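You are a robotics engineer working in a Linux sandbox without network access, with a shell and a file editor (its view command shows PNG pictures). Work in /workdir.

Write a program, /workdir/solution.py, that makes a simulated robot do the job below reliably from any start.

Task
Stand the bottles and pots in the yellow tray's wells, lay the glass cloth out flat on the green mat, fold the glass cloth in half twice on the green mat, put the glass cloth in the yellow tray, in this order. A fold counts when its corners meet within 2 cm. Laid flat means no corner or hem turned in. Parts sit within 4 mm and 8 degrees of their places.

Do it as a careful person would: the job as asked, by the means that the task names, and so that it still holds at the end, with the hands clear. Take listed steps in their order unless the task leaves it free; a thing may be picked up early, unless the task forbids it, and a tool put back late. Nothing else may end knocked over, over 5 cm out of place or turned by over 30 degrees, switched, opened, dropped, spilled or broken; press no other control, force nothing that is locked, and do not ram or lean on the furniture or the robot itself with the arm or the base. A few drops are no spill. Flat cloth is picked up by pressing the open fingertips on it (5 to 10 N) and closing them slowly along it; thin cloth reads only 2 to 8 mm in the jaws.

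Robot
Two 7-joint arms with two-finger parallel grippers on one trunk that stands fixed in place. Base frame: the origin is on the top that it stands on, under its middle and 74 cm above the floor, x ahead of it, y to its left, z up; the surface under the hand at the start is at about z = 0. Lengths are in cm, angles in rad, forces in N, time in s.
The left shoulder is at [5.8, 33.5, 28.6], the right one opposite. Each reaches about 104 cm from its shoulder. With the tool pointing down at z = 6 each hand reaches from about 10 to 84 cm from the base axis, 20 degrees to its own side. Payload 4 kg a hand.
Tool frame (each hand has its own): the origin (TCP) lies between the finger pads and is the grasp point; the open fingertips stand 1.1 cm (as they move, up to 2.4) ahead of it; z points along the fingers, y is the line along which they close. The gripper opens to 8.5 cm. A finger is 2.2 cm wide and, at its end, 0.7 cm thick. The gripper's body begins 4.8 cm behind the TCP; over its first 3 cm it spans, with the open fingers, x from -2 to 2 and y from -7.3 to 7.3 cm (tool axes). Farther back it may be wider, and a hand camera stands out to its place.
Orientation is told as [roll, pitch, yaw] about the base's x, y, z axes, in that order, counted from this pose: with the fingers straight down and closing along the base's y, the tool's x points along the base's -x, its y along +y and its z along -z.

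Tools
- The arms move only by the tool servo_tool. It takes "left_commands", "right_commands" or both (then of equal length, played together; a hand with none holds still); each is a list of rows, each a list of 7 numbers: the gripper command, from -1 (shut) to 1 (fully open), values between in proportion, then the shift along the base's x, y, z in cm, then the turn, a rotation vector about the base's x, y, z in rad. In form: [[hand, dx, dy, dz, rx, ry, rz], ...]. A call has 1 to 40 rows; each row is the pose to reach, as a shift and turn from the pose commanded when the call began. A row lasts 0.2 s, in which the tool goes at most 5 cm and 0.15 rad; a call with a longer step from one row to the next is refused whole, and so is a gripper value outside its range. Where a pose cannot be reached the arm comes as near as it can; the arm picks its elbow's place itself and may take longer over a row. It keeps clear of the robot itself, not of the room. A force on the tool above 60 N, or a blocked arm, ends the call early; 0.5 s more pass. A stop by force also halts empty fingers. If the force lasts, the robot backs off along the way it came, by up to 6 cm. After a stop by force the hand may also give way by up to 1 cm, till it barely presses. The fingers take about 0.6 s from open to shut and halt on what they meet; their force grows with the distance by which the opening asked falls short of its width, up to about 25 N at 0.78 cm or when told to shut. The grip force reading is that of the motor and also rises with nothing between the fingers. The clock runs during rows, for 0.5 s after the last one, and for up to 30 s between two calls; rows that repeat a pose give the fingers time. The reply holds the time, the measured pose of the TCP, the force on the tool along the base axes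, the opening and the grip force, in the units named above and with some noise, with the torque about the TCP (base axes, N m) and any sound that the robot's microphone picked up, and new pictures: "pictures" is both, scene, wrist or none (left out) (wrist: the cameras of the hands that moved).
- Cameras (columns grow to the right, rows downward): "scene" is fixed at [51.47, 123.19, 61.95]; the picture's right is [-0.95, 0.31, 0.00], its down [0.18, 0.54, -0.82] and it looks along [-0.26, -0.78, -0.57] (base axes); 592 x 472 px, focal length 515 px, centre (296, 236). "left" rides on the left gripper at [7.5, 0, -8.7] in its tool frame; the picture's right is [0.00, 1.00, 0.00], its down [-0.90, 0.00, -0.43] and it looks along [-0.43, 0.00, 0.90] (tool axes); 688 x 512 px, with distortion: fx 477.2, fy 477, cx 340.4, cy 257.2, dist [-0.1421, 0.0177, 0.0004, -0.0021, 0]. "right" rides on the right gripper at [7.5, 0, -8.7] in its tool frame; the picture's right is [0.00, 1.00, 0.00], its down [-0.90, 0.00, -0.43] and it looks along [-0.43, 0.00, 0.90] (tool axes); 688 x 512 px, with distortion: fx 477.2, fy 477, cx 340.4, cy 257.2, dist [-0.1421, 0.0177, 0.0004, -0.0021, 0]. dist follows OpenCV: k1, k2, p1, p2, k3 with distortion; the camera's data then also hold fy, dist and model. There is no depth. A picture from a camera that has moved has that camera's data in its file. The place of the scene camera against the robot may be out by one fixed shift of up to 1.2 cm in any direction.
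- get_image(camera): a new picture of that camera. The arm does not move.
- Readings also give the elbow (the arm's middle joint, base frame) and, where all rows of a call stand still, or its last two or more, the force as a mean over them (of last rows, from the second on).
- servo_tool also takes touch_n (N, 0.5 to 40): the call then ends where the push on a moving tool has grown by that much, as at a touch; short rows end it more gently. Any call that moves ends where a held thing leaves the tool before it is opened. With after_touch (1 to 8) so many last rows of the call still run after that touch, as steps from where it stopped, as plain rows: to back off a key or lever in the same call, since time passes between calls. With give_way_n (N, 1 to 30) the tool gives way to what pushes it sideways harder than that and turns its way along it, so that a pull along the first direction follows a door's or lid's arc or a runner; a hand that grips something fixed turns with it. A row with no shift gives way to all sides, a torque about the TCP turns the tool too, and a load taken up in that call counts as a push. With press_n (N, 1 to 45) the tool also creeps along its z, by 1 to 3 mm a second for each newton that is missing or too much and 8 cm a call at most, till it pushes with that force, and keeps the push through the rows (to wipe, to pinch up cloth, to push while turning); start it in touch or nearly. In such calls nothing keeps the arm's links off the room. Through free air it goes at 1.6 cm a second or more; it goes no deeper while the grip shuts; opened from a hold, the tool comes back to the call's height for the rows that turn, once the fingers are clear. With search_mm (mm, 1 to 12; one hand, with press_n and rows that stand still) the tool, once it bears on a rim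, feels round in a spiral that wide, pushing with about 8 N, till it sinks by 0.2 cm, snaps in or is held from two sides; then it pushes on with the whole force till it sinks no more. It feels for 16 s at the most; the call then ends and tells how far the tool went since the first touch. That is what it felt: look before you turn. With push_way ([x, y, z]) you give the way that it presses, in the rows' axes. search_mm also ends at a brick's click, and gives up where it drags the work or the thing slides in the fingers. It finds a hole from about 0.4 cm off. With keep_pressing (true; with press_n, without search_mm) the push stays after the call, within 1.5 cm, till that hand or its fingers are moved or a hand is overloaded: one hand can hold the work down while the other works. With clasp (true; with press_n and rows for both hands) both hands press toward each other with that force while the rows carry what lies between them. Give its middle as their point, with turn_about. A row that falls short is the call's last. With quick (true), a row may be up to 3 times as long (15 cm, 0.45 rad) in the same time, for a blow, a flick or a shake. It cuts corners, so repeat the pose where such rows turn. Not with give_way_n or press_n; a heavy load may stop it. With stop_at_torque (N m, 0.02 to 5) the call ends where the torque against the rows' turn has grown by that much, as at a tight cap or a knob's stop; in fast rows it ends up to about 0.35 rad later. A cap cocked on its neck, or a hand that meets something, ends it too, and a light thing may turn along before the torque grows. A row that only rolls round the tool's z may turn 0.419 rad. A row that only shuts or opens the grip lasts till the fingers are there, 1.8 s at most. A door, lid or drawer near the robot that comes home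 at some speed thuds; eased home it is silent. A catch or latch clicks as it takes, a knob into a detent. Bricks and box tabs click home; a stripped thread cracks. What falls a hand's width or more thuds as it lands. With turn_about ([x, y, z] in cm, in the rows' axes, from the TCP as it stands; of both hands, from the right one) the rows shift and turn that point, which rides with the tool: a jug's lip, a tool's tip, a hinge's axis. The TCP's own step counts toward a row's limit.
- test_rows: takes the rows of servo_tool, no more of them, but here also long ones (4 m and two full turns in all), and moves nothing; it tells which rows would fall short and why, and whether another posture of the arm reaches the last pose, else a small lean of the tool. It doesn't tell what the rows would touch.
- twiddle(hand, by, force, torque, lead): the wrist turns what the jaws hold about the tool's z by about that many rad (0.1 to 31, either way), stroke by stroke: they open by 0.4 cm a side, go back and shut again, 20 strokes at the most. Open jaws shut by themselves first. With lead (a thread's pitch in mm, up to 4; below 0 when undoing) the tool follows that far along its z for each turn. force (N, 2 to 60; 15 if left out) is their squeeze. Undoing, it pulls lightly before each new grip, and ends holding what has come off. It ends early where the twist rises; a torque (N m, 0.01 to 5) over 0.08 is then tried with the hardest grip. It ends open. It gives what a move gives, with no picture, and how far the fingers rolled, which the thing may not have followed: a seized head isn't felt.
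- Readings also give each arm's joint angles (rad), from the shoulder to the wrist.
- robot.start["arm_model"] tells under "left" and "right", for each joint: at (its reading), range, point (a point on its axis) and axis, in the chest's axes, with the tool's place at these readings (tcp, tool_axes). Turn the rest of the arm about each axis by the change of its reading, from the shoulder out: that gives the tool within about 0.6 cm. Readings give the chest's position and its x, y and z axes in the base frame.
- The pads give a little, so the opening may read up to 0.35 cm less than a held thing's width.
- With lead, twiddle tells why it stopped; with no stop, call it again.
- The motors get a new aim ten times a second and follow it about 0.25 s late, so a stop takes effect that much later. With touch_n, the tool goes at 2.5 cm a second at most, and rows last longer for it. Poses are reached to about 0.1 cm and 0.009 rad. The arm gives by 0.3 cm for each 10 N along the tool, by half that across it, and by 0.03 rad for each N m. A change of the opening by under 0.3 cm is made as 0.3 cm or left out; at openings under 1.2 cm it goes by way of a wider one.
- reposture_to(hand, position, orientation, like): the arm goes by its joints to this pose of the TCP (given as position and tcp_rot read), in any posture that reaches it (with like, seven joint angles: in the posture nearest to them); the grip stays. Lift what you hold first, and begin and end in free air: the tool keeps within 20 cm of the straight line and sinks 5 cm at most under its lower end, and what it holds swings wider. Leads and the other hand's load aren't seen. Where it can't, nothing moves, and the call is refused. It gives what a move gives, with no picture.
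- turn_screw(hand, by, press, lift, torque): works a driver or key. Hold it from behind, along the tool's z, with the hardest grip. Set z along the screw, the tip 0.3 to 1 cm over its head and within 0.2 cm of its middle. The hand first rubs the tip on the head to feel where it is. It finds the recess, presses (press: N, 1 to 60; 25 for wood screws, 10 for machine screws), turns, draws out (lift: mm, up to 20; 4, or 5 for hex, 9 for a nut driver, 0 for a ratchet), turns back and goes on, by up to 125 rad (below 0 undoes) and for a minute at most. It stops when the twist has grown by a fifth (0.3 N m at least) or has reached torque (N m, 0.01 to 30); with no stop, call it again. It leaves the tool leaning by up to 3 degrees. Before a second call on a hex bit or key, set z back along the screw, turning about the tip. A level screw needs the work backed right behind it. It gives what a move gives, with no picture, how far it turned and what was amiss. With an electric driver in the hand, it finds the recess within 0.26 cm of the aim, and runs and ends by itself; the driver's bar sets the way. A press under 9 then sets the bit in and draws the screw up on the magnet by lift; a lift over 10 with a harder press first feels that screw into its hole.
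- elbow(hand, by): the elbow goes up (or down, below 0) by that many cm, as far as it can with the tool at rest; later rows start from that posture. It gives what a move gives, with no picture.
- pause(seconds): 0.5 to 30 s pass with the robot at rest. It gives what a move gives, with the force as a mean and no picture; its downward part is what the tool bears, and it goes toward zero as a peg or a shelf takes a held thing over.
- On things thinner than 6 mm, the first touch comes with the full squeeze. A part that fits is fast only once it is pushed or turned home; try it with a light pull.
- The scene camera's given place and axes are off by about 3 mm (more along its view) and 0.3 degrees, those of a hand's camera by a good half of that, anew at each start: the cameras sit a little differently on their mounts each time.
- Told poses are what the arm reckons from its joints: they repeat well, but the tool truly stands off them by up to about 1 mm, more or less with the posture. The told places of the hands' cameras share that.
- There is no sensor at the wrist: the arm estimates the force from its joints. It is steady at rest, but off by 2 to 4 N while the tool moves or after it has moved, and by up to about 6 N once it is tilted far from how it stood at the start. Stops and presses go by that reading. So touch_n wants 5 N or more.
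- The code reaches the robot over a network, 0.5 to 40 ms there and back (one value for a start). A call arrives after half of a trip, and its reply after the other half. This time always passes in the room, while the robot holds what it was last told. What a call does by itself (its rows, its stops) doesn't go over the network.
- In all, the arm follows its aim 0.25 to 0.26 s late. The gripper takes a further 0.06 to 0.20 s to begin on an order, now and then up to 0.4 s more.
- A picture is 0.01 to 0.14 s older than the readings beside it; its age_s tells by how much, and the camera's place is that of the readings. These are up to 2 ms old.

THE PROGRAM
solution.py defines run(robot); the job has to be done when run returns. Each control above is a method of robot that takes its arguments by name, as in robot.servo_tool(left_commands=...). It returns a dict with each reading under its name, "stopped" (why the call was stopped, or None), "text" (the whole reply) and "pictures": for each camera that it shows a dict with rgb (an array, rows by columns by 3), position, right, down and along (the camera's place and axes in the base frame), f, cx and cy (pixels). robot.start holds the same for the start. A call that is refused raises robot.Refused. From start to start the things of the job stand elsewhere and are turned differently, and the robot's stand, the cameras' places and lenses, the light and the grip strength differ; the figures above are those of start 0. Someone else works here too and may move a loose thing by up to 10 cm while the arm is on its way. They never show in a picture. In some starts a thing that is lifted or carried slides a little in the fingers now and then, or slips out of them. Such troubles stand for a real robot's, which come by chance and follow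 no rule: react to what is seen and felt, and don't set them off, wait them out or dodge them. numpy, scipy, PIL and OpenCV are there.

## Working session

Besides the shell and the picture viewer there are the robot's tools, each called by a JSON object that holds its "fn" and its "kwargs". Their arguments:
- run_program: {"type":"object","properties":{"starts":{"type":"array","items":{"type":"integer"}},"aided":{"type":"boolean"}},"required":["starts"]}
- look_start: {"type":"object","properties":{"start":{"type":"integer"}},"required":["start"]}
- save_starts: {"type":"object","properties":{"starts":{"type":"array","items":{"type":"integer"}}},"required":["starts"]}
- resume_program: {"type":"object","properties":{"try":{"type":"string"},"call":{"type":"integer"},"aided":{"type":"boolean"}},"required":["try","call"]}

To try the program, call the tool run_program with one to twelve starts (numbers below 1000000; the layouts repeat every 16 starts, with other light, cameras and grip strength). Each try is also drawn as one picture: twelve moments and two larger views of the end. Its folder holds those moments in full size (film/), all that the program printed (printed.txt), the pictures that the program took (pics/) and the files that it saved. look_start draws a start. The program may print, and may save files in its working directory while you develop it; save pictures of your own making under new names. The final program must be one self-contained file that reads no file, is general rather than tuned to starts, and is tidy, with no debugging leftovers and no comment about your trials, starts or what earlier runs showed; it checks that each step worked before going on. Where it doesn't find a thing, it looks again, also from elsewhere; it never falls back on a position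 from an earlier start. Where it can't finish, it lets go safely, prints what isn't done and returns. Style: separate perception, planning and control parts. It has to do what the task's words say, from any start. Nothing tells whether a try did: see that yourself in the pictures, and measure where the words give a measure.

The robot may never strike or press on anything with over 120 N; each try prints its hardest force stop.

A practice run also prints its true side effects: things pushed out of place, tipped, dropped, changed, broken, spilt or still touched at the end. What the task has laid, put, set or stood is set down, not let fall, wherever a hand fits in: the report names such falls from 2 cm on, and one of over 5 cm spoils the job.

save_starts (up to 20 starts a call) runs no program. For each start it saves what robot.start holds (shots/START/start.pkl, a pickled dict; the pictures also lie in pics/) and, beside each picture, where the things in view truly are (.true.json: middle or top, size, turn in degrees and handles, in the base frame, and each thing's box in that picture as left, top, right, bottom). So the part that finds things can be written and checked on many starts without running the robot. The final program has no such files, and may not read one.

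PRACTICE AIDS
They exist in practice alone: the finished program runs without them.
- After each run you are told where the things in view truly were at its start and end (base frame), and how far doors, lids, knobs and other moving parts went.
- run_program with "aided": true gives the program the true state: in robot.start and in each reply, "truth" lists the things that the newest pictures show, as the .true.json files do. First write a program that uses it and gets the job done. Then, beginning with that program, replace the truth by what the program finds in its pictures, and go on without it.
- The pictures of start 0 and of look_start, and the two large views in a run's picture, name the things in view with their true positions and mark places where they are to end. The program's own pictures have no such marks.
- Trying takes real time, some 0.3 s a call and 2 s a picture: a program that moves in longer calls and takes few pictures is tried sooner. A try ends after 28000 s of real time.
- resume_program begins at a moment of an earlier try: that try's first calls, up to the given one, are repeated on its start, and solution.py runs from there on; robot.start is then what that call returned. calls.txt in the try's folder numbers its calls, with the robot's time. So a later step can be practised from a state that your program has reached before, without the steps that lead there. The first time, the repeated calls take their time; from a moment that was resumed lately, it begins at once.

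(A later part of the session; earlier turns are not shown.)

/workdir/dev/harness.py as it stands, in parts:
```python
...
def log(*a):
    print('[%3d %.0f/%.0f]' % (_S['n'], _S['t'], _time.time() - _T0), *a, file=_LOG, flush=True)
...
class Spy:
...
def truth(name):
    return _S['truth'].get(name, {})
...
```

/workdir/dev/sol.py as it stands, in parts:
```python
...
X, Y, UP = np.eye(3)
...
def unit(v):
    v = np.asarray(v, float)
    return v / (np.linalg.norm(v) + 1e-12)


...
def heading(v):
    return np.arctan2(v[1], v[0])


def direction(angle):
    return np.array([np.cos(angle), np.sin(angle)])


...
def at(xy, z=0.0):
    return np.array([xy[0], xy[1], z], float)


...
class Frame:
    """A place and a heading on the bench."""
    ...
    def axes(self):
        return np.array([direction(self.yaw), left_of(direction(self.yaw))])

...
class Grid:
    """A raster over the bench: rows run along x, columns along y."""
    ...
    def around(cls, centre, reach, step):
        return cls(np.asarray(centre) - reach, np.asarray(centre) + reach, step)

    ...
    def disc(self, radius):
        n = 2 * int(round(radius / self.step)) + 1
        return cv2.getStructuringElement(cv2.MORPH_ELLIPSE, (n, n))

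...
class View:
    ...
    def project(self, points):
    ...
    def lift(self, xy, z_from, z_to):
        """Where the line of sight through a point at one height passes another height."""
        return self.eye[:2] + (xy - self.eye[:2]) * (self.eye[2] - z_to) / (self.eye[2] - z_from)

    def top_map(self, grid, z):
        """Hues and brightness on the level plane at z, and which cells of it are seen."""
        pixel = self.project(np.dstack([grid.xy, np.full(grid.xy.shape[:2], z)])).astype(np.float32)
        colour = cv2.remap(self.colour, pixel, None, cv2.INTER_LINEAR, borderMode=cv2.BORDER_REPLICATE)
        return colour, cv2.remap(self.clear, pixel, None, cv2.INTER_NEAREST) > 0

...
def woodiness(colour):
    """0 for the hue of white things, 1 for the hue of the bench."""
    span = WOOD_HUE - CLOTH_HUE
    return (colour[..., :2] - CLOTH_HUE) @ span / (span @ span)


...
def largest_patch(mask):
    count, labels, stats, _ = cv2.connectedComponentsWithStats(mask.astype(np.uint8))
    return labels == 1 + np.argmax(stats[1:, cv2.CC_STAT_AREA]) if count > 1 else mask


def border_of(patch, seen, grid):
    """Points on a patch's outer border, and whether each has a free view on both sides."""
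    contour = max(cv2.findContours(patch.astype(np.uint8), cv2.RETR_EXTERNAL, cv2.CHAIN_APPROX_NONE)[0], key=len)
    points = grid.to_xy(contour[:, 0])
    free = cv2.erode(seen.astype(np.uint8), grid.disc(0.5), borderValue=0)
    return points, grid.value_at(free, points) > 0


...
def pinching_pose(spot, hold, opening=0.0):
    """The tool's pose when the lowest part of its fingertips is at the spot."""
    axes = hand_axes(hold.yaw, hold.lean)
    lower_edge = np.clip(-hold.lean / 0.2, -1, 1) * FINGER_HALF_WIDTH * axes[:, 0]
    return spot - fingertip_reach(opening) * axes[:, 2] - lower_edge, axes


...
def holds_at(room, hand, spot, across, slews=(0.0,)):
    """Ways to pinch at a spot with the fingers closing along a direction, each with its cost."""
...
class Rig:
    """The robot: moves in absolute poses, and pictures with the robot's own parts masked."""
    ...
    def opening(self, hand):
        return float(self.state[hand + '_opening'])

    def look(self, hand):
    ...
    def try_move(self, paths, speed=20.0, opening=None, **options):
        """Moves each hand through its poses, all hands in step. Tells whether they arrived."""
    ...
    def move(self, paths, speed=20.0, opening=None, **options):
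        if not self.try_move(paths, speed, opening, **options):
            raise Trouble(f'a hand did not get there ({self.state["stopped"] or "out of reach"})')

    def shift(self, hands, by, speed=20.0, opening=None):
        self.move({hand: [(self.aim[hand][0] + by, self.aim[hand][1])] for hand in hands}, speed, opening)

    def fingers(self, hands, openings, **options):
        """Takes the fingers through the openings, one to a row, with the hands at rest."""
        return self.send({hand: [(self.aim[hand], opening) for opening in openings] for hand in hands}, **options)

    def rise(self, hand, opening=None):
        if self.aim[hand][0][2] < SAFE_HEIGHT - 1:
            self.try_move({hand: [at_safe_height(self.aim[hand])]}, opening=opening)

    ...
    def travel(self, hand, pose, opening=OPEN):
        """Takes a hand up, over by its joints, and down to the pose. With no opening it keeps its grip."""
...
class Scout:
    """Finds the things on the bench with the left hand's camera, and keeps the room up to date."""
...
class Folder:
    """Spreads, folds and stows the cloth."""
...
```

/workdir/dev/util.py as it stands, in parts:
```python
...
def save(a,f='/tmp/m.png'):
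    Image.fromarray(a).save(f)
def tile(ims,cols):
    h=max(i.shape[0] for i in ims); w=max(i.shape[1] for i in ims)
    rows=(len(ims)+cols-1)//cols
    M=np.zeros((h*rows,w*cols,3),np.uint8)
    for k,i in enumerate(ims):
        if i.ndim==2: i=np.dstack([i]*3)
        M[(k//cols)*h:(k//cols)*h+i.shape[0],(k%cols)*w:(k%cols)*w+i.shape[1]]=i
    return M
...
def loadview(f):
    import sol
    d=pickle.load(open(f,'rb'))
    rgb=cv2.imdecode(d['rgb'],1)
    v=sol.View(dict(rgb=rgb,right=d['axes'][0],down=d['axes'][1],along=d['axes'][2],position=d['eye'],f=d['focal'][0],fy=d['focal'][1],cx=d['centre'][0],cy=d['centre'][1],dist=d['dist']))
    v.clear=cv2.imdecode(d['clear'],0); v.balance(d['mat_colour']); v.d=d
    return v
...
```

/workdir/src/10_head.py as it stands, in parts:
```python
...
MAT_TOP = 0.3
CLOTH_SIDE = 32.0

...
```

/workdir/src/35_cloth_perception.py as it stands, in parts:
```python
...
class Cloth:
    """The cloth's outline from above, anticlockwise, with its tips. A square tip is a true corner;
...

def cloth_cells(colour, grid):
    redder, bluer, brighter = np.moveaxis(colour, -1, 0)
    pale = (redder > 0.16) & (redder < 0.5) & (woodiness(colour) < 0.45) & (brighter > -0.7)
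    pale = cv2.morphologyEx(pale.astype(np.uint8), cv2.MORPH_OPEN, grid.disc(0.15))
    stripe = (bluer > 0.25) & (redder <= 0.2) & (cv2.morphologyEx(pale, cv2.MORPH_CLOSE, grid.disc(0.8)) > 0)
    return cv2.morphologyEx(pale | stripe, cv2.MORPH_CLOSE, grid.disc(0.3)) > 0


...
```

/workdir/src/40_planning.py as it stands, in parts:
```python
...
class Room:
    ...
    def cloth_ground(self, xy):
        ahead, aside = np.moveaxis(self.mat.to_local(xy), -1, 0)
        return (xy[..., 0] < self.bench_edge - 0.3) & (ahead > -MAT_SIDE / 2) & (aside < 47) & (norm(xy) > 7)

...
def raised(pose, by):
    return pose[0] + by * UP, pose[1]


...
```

```bash
cd /workdir; cat dev/build.sh dev/harness.py dev/t_lay1.py dev/util.py dev/show.py dev/fe.py; ls runs
```

```text
#!/bin/bash
cd /workdir
if [ -z "$1" ]; then cat src/*.py > solution.py; else cat src/*.py dev/harness.py dev/$1.py > solution.py; fi
cat src/*.py > dev/sol.py
python3 -m py_compile solution.py && python3 dev/fake.py && date

# ---------------------------------------------------------------- development harness
import time as _time, traceback as _tb, pickle as _pk
np.set_printoptions(precision=2, suppress=True, linewidth=200)
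_LOG = open('log.txt', 'a'); _T0 = _time.time(); _S = {'t': 0, 'n': 0, 'truth': {}, 'k': 0}
def log(*a):
    print('[%3d %.0f/%.0f]' % (_S['n'], _S['t'], _time.time() - _T0), *a, file=_LOG, flush=True)
_ARM = {'left': {'at': [-0.42132, 0.4482, 0.39008, 1.32279, -0.16773, 1.40237, -2.33717], 'range': [[-3.05433, 3.05433], [-2.19911, 2.19911], [-3.05433, 3.05433], [0.03491, 2.53073], [-3.05433, 3.05433], [-2.04204, 2.04204], [-3.05433, 3.05433]], 'point': [[6.0, 33.0, -12.83], [5.78, 33.49, 0.0], [13.84, 37.8, 18.96], [22.6, 41.08, 37.82], [37.29, 55.44, 34.23], [44.55, 62.95, 32.46], [44.56, 62.94, 15.71]], 'axis': [[0.0, 0.0, -1.0], [-0.409, 0.9125, 0.0], [0.3954, 0.1772, 0.9012], [-0.6909, 0.7039, 0.1648], [0.6837, 0.7103, -0.1672], [-0.7204, 0.6935, 0.0002], [0.0001, 0.0004, -1.0]], 'slides': [False, False, False, False, False, False, False], 'tcp': [44.56, 62.95, 1.51], 'tool_axes': [[-1.0, 0.0001, -0.0001], [0.0001, 1.0, 0.0004], [0.0001, 0.0004, -1.0]]}, 'right': {'at': [0.8861, 0.40108, 0.05637, 1.23325, -0.02129, 1.50639, 2.30872], 'range': [[-3.05433, 3.05433], [-2.19911, 2.19911], [-3.05433, 3.05433], [0.03491, 2.53073], [-3.05433, 3.05433], [-2.04204, 2.04204], [-3.05433, 3.05433]], 'point': [[6.0, -33.0, -12.83], [6.42, -33.34, 0.0], [12.11, -27.38, 19.37], [16.83, -20.59, 38.73], [30.35, -4.77, 37.4], [37.45, 3.06, 36.73], [37.47, 3.08, 19.99]], 'axis': [[0.0, 0.0, 1.0], [-0.7746, 0.6325, 0.0], [-0.2469, -0.3024, -0.9206], [-0.7405, 0.6717, -0.022], [-0.6715, -0.7383, 0.063], [-0.7398, 0.6728, -0.0008], [-0.0016, -0.0005, 1.0]], 'slides': [False, False, False, False, False, False, False], 'tcp': [37.49, 3.09, 5.78], 'tool_axes': [[-1.0, 0.0002, -0.0016], [0.0002, 1.0, 0.0005], [0.0016, 0.0005, -1.0]]}}
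class Spy:
    def __init__(self, robot):
        self.r = robot; self.start = robot.start; self.Refused = robot.Refused
        self.note(robot.start)
        self.resumed = robot.start.get('time', 0) > 1
        if 'arm_model' not in self.start: self.start = dict(self.start, arm_model=_ARM)
    def note(self, r):
        _S['t'] = r.get('time', _S['t'])
        if isinstance(r.get('truth'), list):
            for t in r['truth']:
                _S['truth'][t['name'] + ('_top' if 'top' in t else '')] = t
    def __getattr__(self, name):
        def call(**kw):
            try:
                r = getattr(self.r, name)(**kw)
            except self.r.Refused as e:
                log('REFUSED', name, e); raise
            if name != 'test_rows': _S['n'] += 1
            self.note(r)
            extra = [l for l in r['text'].split('\n') if any(w in l for w in ('reach', 'sound', 'heard', 'left the', 'search', 'felt', 'slid', 'slip'))]
            if r.get('stopped') or extra:
                log('  .', name, str(r.get('stopped'))[:95], ' | '.join(extra)[:200], r.get('left_position'), r.get('right_position'))
            return r
        return call
def truth(name):
    return _S['truth'].get(name, {})
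def _short(v):
    if isinstance(v, Container): return v.name
    if isinstance(v, Frame): return 'F(%s %.3f)' % (v.origin, v.yaw)
    if isinstance(v, View): return 'view'
    if callable(v): return 'f'
    if isinstance(v, Cloth): return 'cloth'
    if isinstance(v, np.ndarray): return str(v) if v.size < 9 else 'arr'
    if isinstance(v, (float, np.floating)): return '%.2f' % v
    if isinstance(v, (tuple, list, set)): return '(' + ', '.join(_short(x) for x in list(v)[:6]) + ')'
    if isinstance(v, dict): return '{' + ', '.join('%s: %s' % (_short(k), _short(x)) for k, x in v.items()) + '}'
    return str(v)[:100]
def trace(owner, name, skip=0, after=None):
    f = owner[name] if isinstance(owner, dict) else getattr(owner, name)
    def g(*a, **k):
        try:
            r = f(*a, **k)
        except Trouble as e:
            log(name, 'TROUBLE', e); raise
        log(name, _short(a[skip:]), '->', _short(r), after(a, r) if after else '')
        return r
    if isinstance(owner, dict): owner[name] = g
    else: setattr(owner, name, g)
_look = Rig.look
def _spy_look(self, hand):
    v = _look(self, hand)
    _S['k'] += 1; v.k = _S['k']
    ok, clear = cv2.imencode('.png', v.clear)
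    ok, rgb = cv2.imencode('.png', v.rgb)
    _pk.dump(dict(rgb=rgb, clear=clear, axes=v.axes, eye=v.eye, focal=v.focal, centre=v.centre, dist=v.dist, mat_colour=self.mat_colour[hand], n=_S['n'], hand=hand,
                  truth=dict(_S['truth']), poses={h: self.pose(h) for h in HANDS}, openings={h: self.opening(h) for h in HANDS}, mat=self.room.mat and (self.room.mat.origin, self.room.mat.yaw), edge=self.room.bench_edge), open('v%03d.pkl' % v.k, 'wb'))
    return v
Rig.look = _spy_look
G = globals()
for n in ('find_mat', 'find_tray', 'mount_error_from'): trace(G, n, 1)
trace(G, 'plan_holds', 1)
for n in ('take', 'insert', 'put_aside', 'bring_out'):
    trace(Packer, n, 1, lambda a, r: (a[0].rig.opening('left'), a[0].rig.pose('left')[0], [(truth(k.name).get('centre'), truth(k.name).get('tilt')) for k in a if isinstance(k, Container)]))
def cloth_truth():
    t = truth('glass cloth'); return (t.get('lies_open'), t.get('own_corners'))
trace(Folder, 'look_at_cloth', 1, lambda a, r: ('v%d' % _S['k'], int(r.area), [t.xy for t in r.corners], cloth_truth()))
trace(Folder, 'pinch', 1, lambda a, r: (a[0].rig.opening(a[1]), a[0].rig.pose(a[1])[0], a[0].rig.state[a[1] + '_force']))
def do_containers(scout, kinds=CONTAINERS):
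    packer = Packer(scout)
    for kind in kinds:
        for k in range(4):
            try:
                packer.pack(kind); break
            except Trouble as e:
                log('TROUBLE', e)
                scout.rig.fingers(['left'], [8.5]); scout.rig.rise('left')
def begin(robot, containers=True):
    spy = Spy(robot); scout = Scout(Rig(spy))
    if spy.resumed:
        scout.packed = set(CONTAINERS)
        for h in HANDS: scout.rig.rise(h)
        if scout.rig.pose('right')[0][1] > -20: scout.park('right')
        scout.find_the_mat(); scout.find_the_tray()
    else:
        scout.park('right'); scout.find_the_mat(); scout.calibrate()
        if containers: do_containers(scout)
    log('BEGUN')
    return scout
def one_hand(folder, variant):
    rig, room, scout = folder.rig, folder.room, folder.scout
    cloth = folder.look_at_cloth()
    options = []
    for tip in cloth.tips:
        spot = pinch_spot(room, tip)
        for cost, hold in holds_at(room, 'left', spot, tip.inward)[:1]:
            options.append((cost - 3 * tip.square - 0.15 * norm(tip.xy - cloth.centre) + 0.5 * abs(tip.angle - 1.5) + np.random.rand() * 0.5, spot, hold, tip))
    _, spot, hold, tip = min(options, key=lambda o: o[0])
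    side = np.sign(wrap(hold.yaw - heading(tip.inward)))
    arm = rig.arms['left']; my = room.mat.origin[1]; edge = room.bench_edge
    rig.travel('left', raised(pinching_pose(spot, hold), 10), PINCH_OPENING)
    folder.pinch('left', spot, hold)
    rig.shift(['left'], 4 * UP, speed=8)
    def H(body, lean=0.0):
        return Hold(heading(body) + side * np.pi / 2, lean)
    st = [(spot + 4 * UP, hold)]
    def to(p, h):
        st.extend(sweep(arm, st[-1], (np.array(p, float), h)))
    if variant == 'edge':
        y = min(my - 33, 6)
        y = my - 33
        h = H([1, 0])
        if abs(wrist_twist(arm, np.array([15, y]), h.yaw)) > 2.6 or abs(wrist_twist(arm, np.array([50, y]), h.yaw)) > 2.6:
            h = Hold(h.yaw + np.pi, 0)
        to((33, y + 3, 41), h); to((edge + 1, y + 3, 36), h); to((edge + 6, y, 20), h); to((edge + 4, y, 3), h)
        n = len(st)
        to((16.5, y - 1, 2.5), h); to((16.5, y - 1, 0.3), h)
    else:
        h = H([0, -1]); x = edge - 16
        if abs(wrist_twist(arm, np.array([x, 0]), h.yaw)) > 2.6 or abs(wrist_twist(arm, np.array([x, 45]), h.yaw)) > 2.6:
            h = Hold(h.yaw + np.pi, 0)
        to((x, my - 42, 43), h)
        n = len(st)
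        to((x + 1, my - 4, 4), h); to((x + 1, my + 6, 2.8), h); to((x + 1, my + 6, 0.6), h)
    poses = poses_along(st[1:])
    log('follow', room.can_follow('left', poses, rig.joints('left')))
    rig.move({'left': poses[:n - 1]}, speed=20)
    rig.fingers(['left'], [0] * 4)
    rig.robot.get_image(camera='scene')
    rig.move({'left': poses[n - 1:]}, speed=15)
    folder.unpinch(['left'])

def run(robot):
    try:
        scout = begin(robot); folder = Folder(scout)
        for variant in ('edge', 'table', 'edge', 'table'):
            try:
                log('VARIANT', variant); one_hand(folder, variant)
            except Trouble as e:
                log('TROUBLE', e); scout.rig.fingers(['left'], [8.5]); scout.rig.rise('left')
        folder.look_at_cloth()
    except Exception:
        log(_tb.format_exc())
import json, glob, os, pickle
import numpy as np
from PIL import Image
def loadpic(f):
    d=json.load(open(f[:-4]+'.json')); d['rgb']=np.array(Image.open(f).convert('RGB')); return d
def save(a,f='/tmp/m.png'):
    Image.fromarray(a).save(f)
def tile(ims,cols):
    h=max(i.shape[0] for i in ims); w=max(i.shape[1] for i in ims)
    rows=(len(ims)+cols-1)//cols
    M=np.zeros((h*rows,w*cols,3),np.uint8)
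    for k,i in enumerate(ims):
        if i.ndim==2: i=np.dstack([i]*3)
        M[(k//cols)*h:(k//cols)*h+i.shape[0],(k%cols)*w:(k%cols)*w+i.shape[1]]=i
    return M
import cv2
def loadview(f):
    import sol
    d=pickle.load(open(f,'rb'))
    rgb=cv2.imdecode(d['rgb'],1)
    v=sol.View(dict(rgb=rgb,right=d['axes'][0],down=d['axes'][1],along=d['axes'][2],position=d['eye'],f=d['focal'][0],fy=d['focal'][1],cx=d['centre'][0],cy=d['centre'][1],dist=d['dist']))
    v.clear=cv2.imdecode(d['clear'],0); v.balance(d['mat_colour']); v.d=d
    return v
def rgbmap(v,grid,z):
    px=v.project(np.dstack([grid.xy,np.full(grid.xy.shape[:2],z)])).astype(np.float32)
    a=cv2.remap(v.rgb,px,None,cv2.INTER_LINEAR); m=cv2.remap(v.clear,px,None,cv2.INTER_NEAREST)
    a[m==0]=a[m==0]//2+np.array([40,0,40],np.uint8)
    return a
def masked(v):
    a=v.rgb.copy(); cs=cv2.findContours(1-v.clear,cv2.RETR_LIST,cv2.CHAIN_APPROX_NONE)[0]; cv2.drawContours(a,cs,-1,(255,0,255),1); return a
def room_of(v):
    import fe, sol
    r=fe.room_for(0,v.d['mat'][0]); r.bench_edge=v.d['edge']; return r
def draw_cloth(v,c,low=(5,-20),high=(52,68),step=0.2,z=0.4,text='',truth=True):
    import sol
    g=sol.Grid(low,high,step); im=np.ascontiguousarray(rgbmap(v,g,z))
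    P=lambda xy:tuple(int(round(a)) for a in g.to_pixel(xy))
    if c is not None:
        for p,s in zip(c.points[::2],c.sure[::2]): cv2.circle(im,P(p),0,(255,0,255) if s else (0,0,0),-1)
        for t in c.tips: cv2.circle(im,P(t.xy),5,(255,0,0) if t.square else (0,0,255),2 if t.square else 1)
        text+=' A%.0f'%c.area
    t=v.d['truth'].get('glass cloth') if truth else None
    if t:
        for i,q in enumerate(t['own_corners']):
            xy=v.lift(np.array(q[:2]),q[2],z); cv2.drawMarker(im,P(xy),(0,110,255),cv2.MARKER_CROSS,8,1); cv2.putText(im,'%d'%i,(P(xy)[0]+4,P(xy)[1]-3),0,0.4,(0,60,255),1)
        text+=' %s'%t.get('lies_open')
    cv2.putText(im,text,(3,13),0,0.45,(255,255,0),1)
    return im
"""show.py cols step runs... : top maps of every look_at_cloth in the runs"""
from util import *
from fe import *
import sys,re
cols,step=int(sys.argv[1]),float(sys.argv[2]); ims=[]
for pat in sys.argv[3:]:
  sel=None
  if ':' in pat: pat,sel=pat.split(':'); sel=slice(*[int(a) if a else None for a in sel.split(',')])
  for run in sorted(glob.glob('/workdir/runs/'+pat)):
    ks=re.findall(r"look_at_cloth .*\('v(\d+)'",open(run+'/log.txt').read())
    row=[]
    for k in ks[sel or slice(None)]:
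        v=loadview(run+'/v%03d.pkl'%int(k)); r=room_of(v); c=find_cloth(v,r.cloth_ground)
        cy=c.centre[1] if c else 20
        row.append(draw_cloth(v,c,(3,cy-30),(52,cy+30),step,text='%s v%s y%.0f'%(run.split('/')[-1].replace('_start','/'),k,cy)))
    ims+=row
    if sel is None: ims+=[np.zeros((5,5,3),np.uint8)]*(-len(row)%cols)
save(tile(ims,cols))
from sol import *
import pickle, time
np.set_printoptions(precision=2, suppress=True, linewidth=200)
def room_for(s=0, mat=(23.5,43)):
    st=pickle.load(open('../shots/%d/start.pkl'%s,'rb'))
    arms={h:Arm(st,h) for h in HANDS}
    r=Room(arms); r.mat=Frame(np.array(mat,float),0); r.bench_edge=mat[0]+24; r.tray=Frame(np.array(mat)+[5,34.5],0)
    return r
002_start0
003_start0
003_start2
003_start3
003_start4
004_start0
004_start2
004_start3
005_start2
006_start15
007_start0
007_start10
007_start15
007_start4
008_start0
008_start1
008_start13
008_start2
008_start4
008_start7
009_start0
009_start1
009_start2
009_start4
009_start7
010_start0
011_start1
012_start4
```

```bash
cd /workdir/dev; python3 show.py 5 0.16 010_start0 011_start1 012_start4; python3 -c "
from PIL import Image; print(Image.open('/tmp/m.png').size)"; cat ../runs/010_start0/log.txt | cut -c1-260; cat ../shots/0/pics/*left.true.json 2>/dev/null | head -50; ls ../shots/0 ../shots/0/pics
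```

```text
(1875, 921)
[  4 214/164] find_mat () -> F([23.75 42.92] -0.001) 
[  6 220/170] find_tray () -> F([28.68 77.45] 0.001) 
[  6 220/170] BEGUN
[  6 220/170] VARIANT edge
[  9 229/177] look_at_cloth () -> cloth ('v3', 264, [], (0.27, [[25.6, 0.7, 0.9], [28.2, 13.8, 0.1], [24.0, 10.5, 3.4], [41.3, -0.9, 0.1]]))
[ 15 248/218] pinch (left, [23.75  9.48  0.  ], (1.47, 0.00)) -> None (0.77, array([23.73,  9.52,  2.7 ]), [-2.1, 1.0, 6.4])
[ 16 249/223] follow True
[ 22 268/265] VARIANT table
[ 27 276/272] look_at_cloth () -> cloth ('v4', 490, [array([43.49, 18.36]), array([13.23, 14.11])], (0.52, [[32.7, 21.8, 0.1], [13.2, 14.1, 0.1], [43.3, 18.5, 0.1], [49.3, 1.8, -3.8]]))
[ 33 288/283] pinch (left, [42.69 17.34  0.  ], (-3.80, 0.00)) -> None (0.07, array([42.78, 17.31,  2.52]), [-3.0, -0.5, 6.5])
[ 34 290/286] follow True
[ 35 292/291]   . servo_tool stopped in row 9 (left hand): the held thing left the tool; the commanded pose is now the measu stopped in row 9 (left hand): the held thing left the tool; the commanded pose is now the measured one [35.56, 6.86, 31.35] [40.04, -24
[ 35 292/291] TROUBLE a hand did not get there (stopped in row 9 (left hand): the held thing left the tool; the commanded pose is now the measured one)
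[ 36 293/292] VARIANT edge
[ 38 295/295] look_at_cloth () -> cloth ('v5', 461, [array([19.09, 18.01])], (0.5, [[33.7, 22.0, 0.3], [18.9, 18.1, 0.1], [36.0, 18.6, 0.5], [48.3, 3.1, -4.7]]))
[ 43 307/308] pinch (left, [19.8  16.92  0.  ], (-2.57, -0.45)) -> None (0.17, array([19.77, 16.86,  2.63]), [1.0, 1.1, 6.0])
[ 44 308/311] follow True
[ 50 330/352] VARIANT table
[ 57 340/361] look_at_cloth () -> cloth ('v7', 932, [array([ 34.08, -13.77]), array([34.94, 28.68])], (0.88, [[34.8, 28.6, 0.4], [17.2, 7.5, 1.2], [33.9, -13.6, 0.1], [48.1, 7.0, -9.4]]))
[ 62 352/375] pinch (left, [35.02 27.39  0.3 ], (-3.08, 0.00)) -> None (0.17, array([35.07, 27.35,  2.8 ]), [-0.9, -0.4, 6.9])
[ 63 353/377] follow True
[ 76 385/431] look_at_cloth () -> cloth ('v9', 616, [array([45.02,  8.82]), array([32.04, 50.78])], (0.63, [[32.2, 50.8, 0.4], [24.1, 25.6, 0.4], [44.9, 8.9, 0.1], [25.2, 27.5, 0.7]]))
{"time_s": 0.0, "things": [{"name": "resin bottle", "centre": [4.3, 13.6, 4.1], "size": [4.2, 4.2, 8.2], "yaw": 131.0, "tilt": 0, "foot_top_z": [0.0, 8.2]}, {"name": "hardener bottle", "centre": [0.7, 56.9, 3.3], "size": [2.6, 2.6, 6.5], "yaw": 13.0, "tilt": 0, "foot_top_z": [0.0, 6.5]}, {"name": "pigment pot", "centre": [11.6, 15.8, 2.1], "size": [3.4, 3.4, 4.1], "yaw": -127.0, "tilt": 0, "foot_top_z": [0.0, 4.1]}, {"name": "gel coat pot", "centre": [5.5, 73.2, 2.4], "size": [5.2, 5.2, 4.7], "yaw": -13.0, "tilt": 0, "foot_top_z": [0.0, 4.7]}, {"name": "glass cloth", "centre": [31.0, 5.8, 2.0], "corners": [[39.9, 9.7, 0.8], [28.1, 14.0, 2.9], [23.4, 5.2, 1.5], [40.3, -3.0, 0.7]], "top_z": 6.1, "own_corners": [[25.6, 0.7, 0.9], [28.2, 13.8, 0.1], [24.0, 10.5, 3.4], [41.3, -0.9, 0.1]], "lies_open": 0.27}, {"name": "green mat", "top": [23.5, 43.0, 0.3], "size": [41.6, 41.6], "yaw": -90.0}, {"name":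 "yellow tray", "top": [32.1, 77.5, 0.4], "size": [19.6, 19.6], "yaw": -90.0}, {"name": "yellow tray", "centre": [28.5, 77.5, 1.2], "size": [21.6, 28.8, 2.4], "yaw": 90.0, "tilt": 0, "foot_top_z": [0.0, 2.4], "box": [387, -28, 692, 131]}, {"name": "shackle pack", "centre": [28.5, -15.0, 0.8], "size": [7.5, 4.0, 1.6], "yaw": 5.0, "tilt": 0, "foot_top_z": [0.0, 1.6]}]}../shots/0:
pics
start.pkl

../shots/0/pics:
000_left.json
000_left.png
000_left.true.json
000_right.json
000_right.png
000_right.true.json
000_scene.json
000_scene.png
000_scene.true.json
```

View /workdir/start0/pics/000_scene.png

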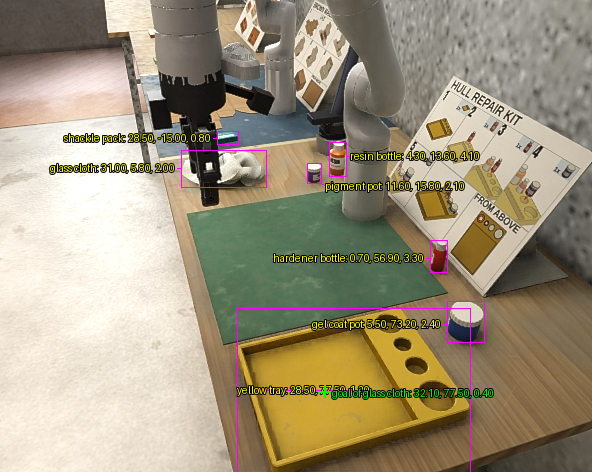

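View /tmp/m.png

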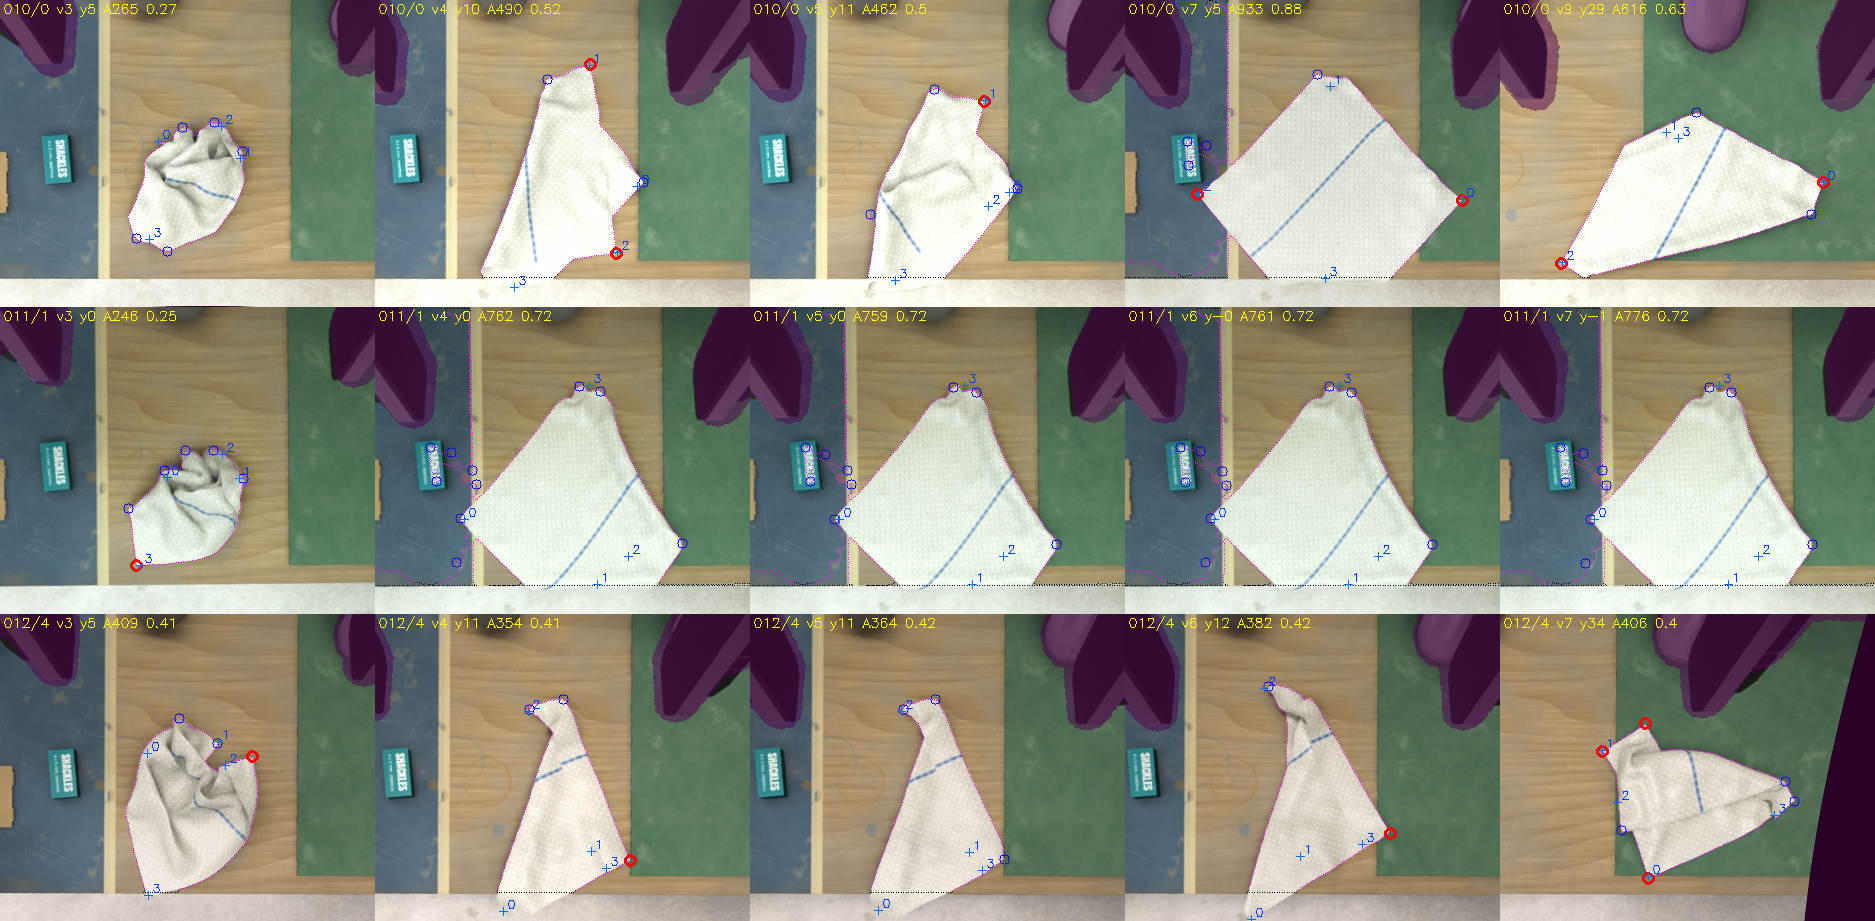

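```bash
cd /workdir; sed -i 's/^CLOTH_SIDE = 32.0/CLOTH_SIDE = 30.0/' src/10_head.py
python3 - <<'E'
import re
p='src/35_cloth_perception.py'; s=open(p).read()
a=s.index('def cloth_cells'); 
s=s[:a]+'''def cloth_patch(colour, seen, grid):
    """The largest pale patch, with the blue stripe that crosses it."""
    redder, bluer, brighter = np.moveaxis(colour, -1, 0)
    pale = seen & (redder > 0.16) & (redder < 0.5) & (woodiness(colour) < 0.45) & (brighter > -0.7)
    core = largest_patch(cv2.morphologyEx(pale.astype(np.uint8), cv2.MORPH_OPEN, grid.disc(0.6)))
    if not core.any():
        return core
    light = np.median(brighter[core > 0])
    stripe = seen & (bluer > 0.22) & (redder <= 0.2) & (brighter > light - 0.45)
    broad = cv2.morphologyEx(pale.astype(np.uint8), cv2.MORPH_OPEN, grid.disc(0.4))
    stripe &= cv2.morphologyEx(broad, cv2.MORPH_CLOSE, grid.disc(0.8)) > 0
    body = largest_patch(cv2.morphologyEx(broad | stripe, cv2.MORPH_CLOSE, grid.disc(0.3)))
    fringe = (cv2.dilate(body.astype(np.uint8), grid.disc(0.6)) > 0) & pale & (brighter > light - 0.35)
    return largest_patch(cv2.morphologyEx((body | fringe).astype(np.uint8), cv2.MORPH_OPEN, grid.disc(0.1))) > 0


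def find_cloth(view, cloth_ground, z=0.4, reach=45.0):
    """The cloth as the picture shows it on the part of the bench where it can lie, or None."""
    grid = Grid.around(view.lift(view.eye[:2] + view.axes[2, :2], view.eye[2] + view.axes[2, 2], z), reach, 0.1)
    colour, seen = view.top_map(grid, z)
    seen &= cloth_ground(grid.xy)
    patch = cloth_patch(colour, seen, grid)
    if patch.sum() * grid.step ** 2 < min(60, 0.1 * reach ** 2):
        return None
    return Cloth(*border_of(patch, seen, grid))

'''
open(p,'w').write(s)
E
dev/build.sh t_lay1; cd dev; python3 show.py 5 0.16 010_start0 011_start1 012_start4; head -5 ../runs/010_start0/calls.txt; grep -n "" ../runs/010_start0/calls.txt | sed -n '155,166p' | cut -c1-150
```

```text
undefined: []
unknown attrs: ['STEP', 'yaw']
unused: []
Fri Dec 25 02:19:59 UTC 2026
1 2.2 s servo_tool
2 6.0 s reposture_to
3 8.7 s servo_tool
4 11.9 s reposture_to
5 11.9 s get_image
155:155 333.1 s servo_tool
156:156 336.2 s reposture_to
157:157 337.4 s servo_tool
158:158 337.4 s get_image
159:159 339.6 s reposture_to
160:160 339.6 s get_image
161:161 344.0 s reposture_to
162:162 345.4 s servo_tool
163:163 346.5 s servo_tool
164:164 348.1 s servo_tool
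165:165 352.2 s servo_tool
166:166 353.3 s servo_tool
```

View /tmp/m.png

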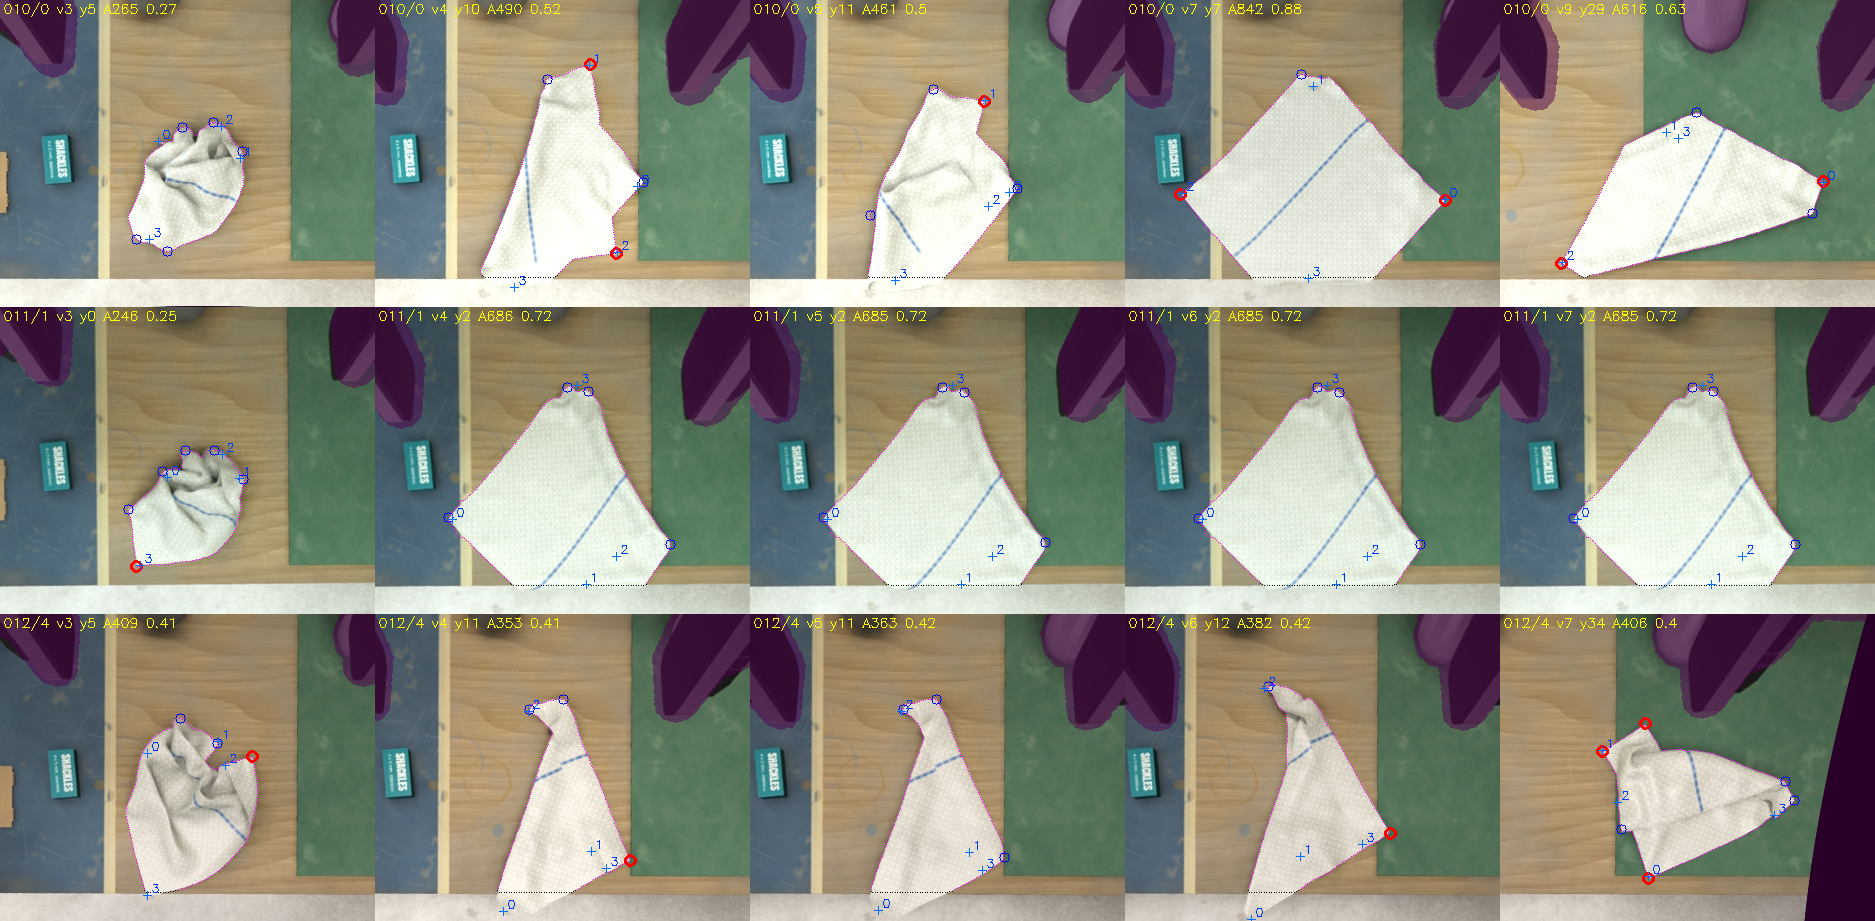

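```bash
cd /workdir; cat > dev/t_pin1.py <<'E'
def snap(rig, hand, tag):
    v = rig.look(hand); t = truth('glass cloth')
    log('SNAP', 'v%d' % _S['k'], tag, rig.opening(hand), rig.pose(hand)[0], t.get('own_corners'))

def trial(folder, depth, opening, across, release, lift=10):
    rig, room = folder.rig, folder.room
    c = np.array(truth('glass cloth')['own_corners'])
    tip = c[0, :2]; inward = unit(c[2, :2] - tip)
    spot = at(tip + depth * inward, 0.3)
    closing = direction(heading(inward) + across)
    hold = holds_at(room, 'left', spot, closing)[0][1]
    log('TRIAL', depth, opening, across, release, hold)
    pose = pinching_pose(spot, hold, opening)
    rig.travel('left', raised(pose, 6), opening)
    snap(rig, 'left', 'above')
    rig.try_move({'left': [raised(pose, 0.3)]}, speed=5, touch_n=7)
    rig.fingers(['left'], [opening] * 3 + list(np.linspace(opening, 0, 8)[1:]) + [0], press_n=6, push_way=[0, 0, -1])
    snap(rig, 'left', 'closed')
    P = lambda back, z: pinching_pose(at(spot[:2] + back * inward, 0.3 + z), hold)
    rig.move({'left': [P(1, 4), P(0.7 * lift, lift)]}, speed=10)
    snap(rig, 'left', 'lifted')
    if release == 'air':
        rig.move({'left': [P(0.5, 2.0), P(-0.5, 0.6)]}, speed=10)
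        snap(rig, 'left', 'down')
        rig.fingers(['left'], [0, 1, 2, 3, 3])
    elif release == 'press':
        rig.move({'left': [P(0.5, 2.0), P(-0.5, 0.2)]}, speed=10)
        snap(rig, 'left', 'down')
        rig.fingers(['left'], [0, 0, 0] + list(np.linspace(0, opening, 5)[1:]), press_n=4, push_way=[0, 0, -1])
    snap(rig, 'left', 'opened')
    rig.shift(['left'], 6 * UP, speed=10)
    snap(rig, 'left', 'risen')

def run(robot):
    try:
        spy = Spy(robot); scout = Scout(Rig(spy)); room = scout.room
        room.mat = Frame(np.array([23.5, 43.]), 0); room.bench_edge = 47.5; room.tray = Frame(np.array([28.5, 77.5]), 0)
        folder = Folder(scout)
        scout.rig.look('left')
        for args in ((2.8, 4, np.pi / 2, 'press'), (3.0, 3, 0, 'press'), (3.0, 3, 0, 'air'), (1.0, 3, 0, 'air'), (1.3, 4, 0, 'air')):
            try:
                trial(folder, *args)
            except Trouble as e:
                log('TROUBLE', e); scout.rig.fingers(['left'], [8.5]); scout.rig.rise('left')
    except Exception:
        log(_tb.format_exc())
E
cat > dev/snaps.py <<'E'
"""snaps.py cols scale run [a,b]: own-camera crops round the fingertips of every SNAP"""
from util import *
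from fe import *
import sys,re
cols,scale=int(sys.argv[1]),float(sys.argv[2]); ims=[]
for pat in sys.argv[3:]:
  sel=slice(None)
  if ':' in pat: pat,sel=pat.split(':'); sel=slice(*[int(a) if a else None for a in sel.split(',')])
  for run in sorted(glob.glob('/workdir/runs/'+pat)):
    for k,tag in re.findall(r"SNAP v(\d+) (\S+)",open(run+'/log.txt').read())[sel]:
        v=loadview(run+'/v%03d.pkl'%int(k)); h=v.d['hand']; p,ax=v.d['poses'][h]
        c=v.project(p+ax[:,2]*3.5).astype(int)
        im=np.pad(v.rgb,((200,200),(200,200),(0,0)))[c[1]+200-140:c[1]+200+120,c[0]+200-170:c[0]+200+170]
        im=cv2.resize(im,None,fx=scale,fy=scale,interpolation=cv2.INTER_AREA)
        cv2.putText(im,'%s v%s %s %.2f'%(run.split('start')[-1],k,tag,v.d['openings'][h]),(3,13),0,0.45,(255,0,0),1); ims.append(im)
save(tile(ims,cols))
E
dev/build.sh t_pin1
```

```text
undefined: []
unknown attrs: ['STEP', 'yaw']
unused: ['begin', 'look_at_cloth', 'pinch', 'pinch_spot', 'poses_along', 'sweep', 'unpinch']
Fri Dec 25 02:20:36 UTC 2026
```

{"fn": "resume_program", "kwargs": {"try": "010_start0", "call": 160, "aided": true}}

```text
start 0: the program ran to its end; ended at 454 s after 77 calls; force stops 0; side effects: none; picture: runs/013_start0/film.png
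truly, at the start (base frame, cm): resin bottle middle [4.3, 13.6, 4.1], turned 131.0 degrees; hardener bottle middle [0.7, 56.9, 3.3], turned 13.0 degrees; pigment pot middle [11.6, 15.8, 2.1], turned -127.0 degrees; gel coat pot middle [5.5, 73.2, 2.4], turned -13.0 degrees; glass cloth middle [31.0, 5.8, 2.0], its own corners [[25.6, 0.7, 0.9], [28.2, 13.8, 0.1], [24.0, 10.5, 3.4], [41.3, -0.9, 0.1]], 27% lying open; green mat top [23.5, 43.0, 0.3], turned -90.0 degrees; yellow tray top [32.1, 77.5, 0.4], turned -90.0 degrees; yellow tray middle [28.5, 77.5, 1.2], turned 90.0 degrees; shackle pack middle [28.5, -15.0, 0.8], turned 5.0 degrees
truly, at the end (base frame, cm): resin bottle middle [17.7, 69.6, 4.5], turned -139.0 degrees; hardener bottle middle [17.7, 74.5, 3.7], turned 88.0 degrees; pigment pot middle [17.8, 79.0, 2.5], turned 23.0 degrees; gel coat pot middle [17.8, 84.9, 2.8], turned -28.0 degrees; glass cloth middle [35.1, 11.9, -0.3], its own corners [[35.3, 32.6, 1.0], [17.8, 11.9, 1.3], [34.4, -9.6, 0.1], [47.8, 11.6, -9.8]], 89% lying open; green mat top [23.5, 43.0, 0.3], turned -90.0 degrees; yellow tray top [32.1, 77.5, 0.4], turned -90.0 degrees; brown mailer right inner wall middle [32.0, -26.6, 0.2], turned to 0.0 degrees (shut 90.0, open 0.0); brown mailer right wall top middle [32.0, -30.0, 0.2], turned to 0.0 degrees (shut 90.0, open 0.0); brown mailer right front ear middle [40.4, -34.6, 0.2], turned to -0.0 degrees (shut 90.0, open 0.0); brown mailer right outer wall middle [32.0, -33.5, 0.2], turned to -0.0 degrees (shut 90.0, open 0.0); shackle pack middle [28.5, -15.0, 0.8], turned 5.0 degrees; brown mailer right back ear middle [23.6, -34.6, 0.2], turned to 0.0 degrees (shut 90.0, open 0.0); brown mailer front wall middle [40.5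, -46.0, 0.2], turned to 0.0 degrees (shut 90.0, open 0.0); brown mailer middle [32.0, -46.0, 0.2], turned 90.0 degrees; brown mailer back wall middle [23.4, -46.0, 0.2], turned to -0.0 degrees (shut 90.0, open 0.0)
truly, parts that move: brown mailer right inner wall turns from 90 (shut) to 0 (open) degrees: 0 at the start, 0 to 0 on the way, 0 at the end; brown mailer right wall top turns from 90 (shut) to 0 (open) degrees: 0 at the start, 0 to 0 on the way, 0 at the end; brown mailer right front ear turns from 90 (shut) to 0 (open) degrees: -0 at the start, -0 to -0 on the way, -0 at the end; brown mailer right outer wall turns from 90 (shut) to 0 (open) degrees: -0 at the start, -0 to -0 on the way, -0 at the end; brown mailer right back ear turns from 90 (shut) to 0 (open) degrees: 0 at the start, 0 to 0 on the way, 0 at the end; brown mailer front wall turns from 90 (shut) to 0 (open) degrees: 0 at the start, 0 to 0 on the way, 0 at the end; brown mailer back wall turns from 90 (shut) to 0 (open) degrees: -0 at the start, -0 to -0 on the way, -0 at the end
```

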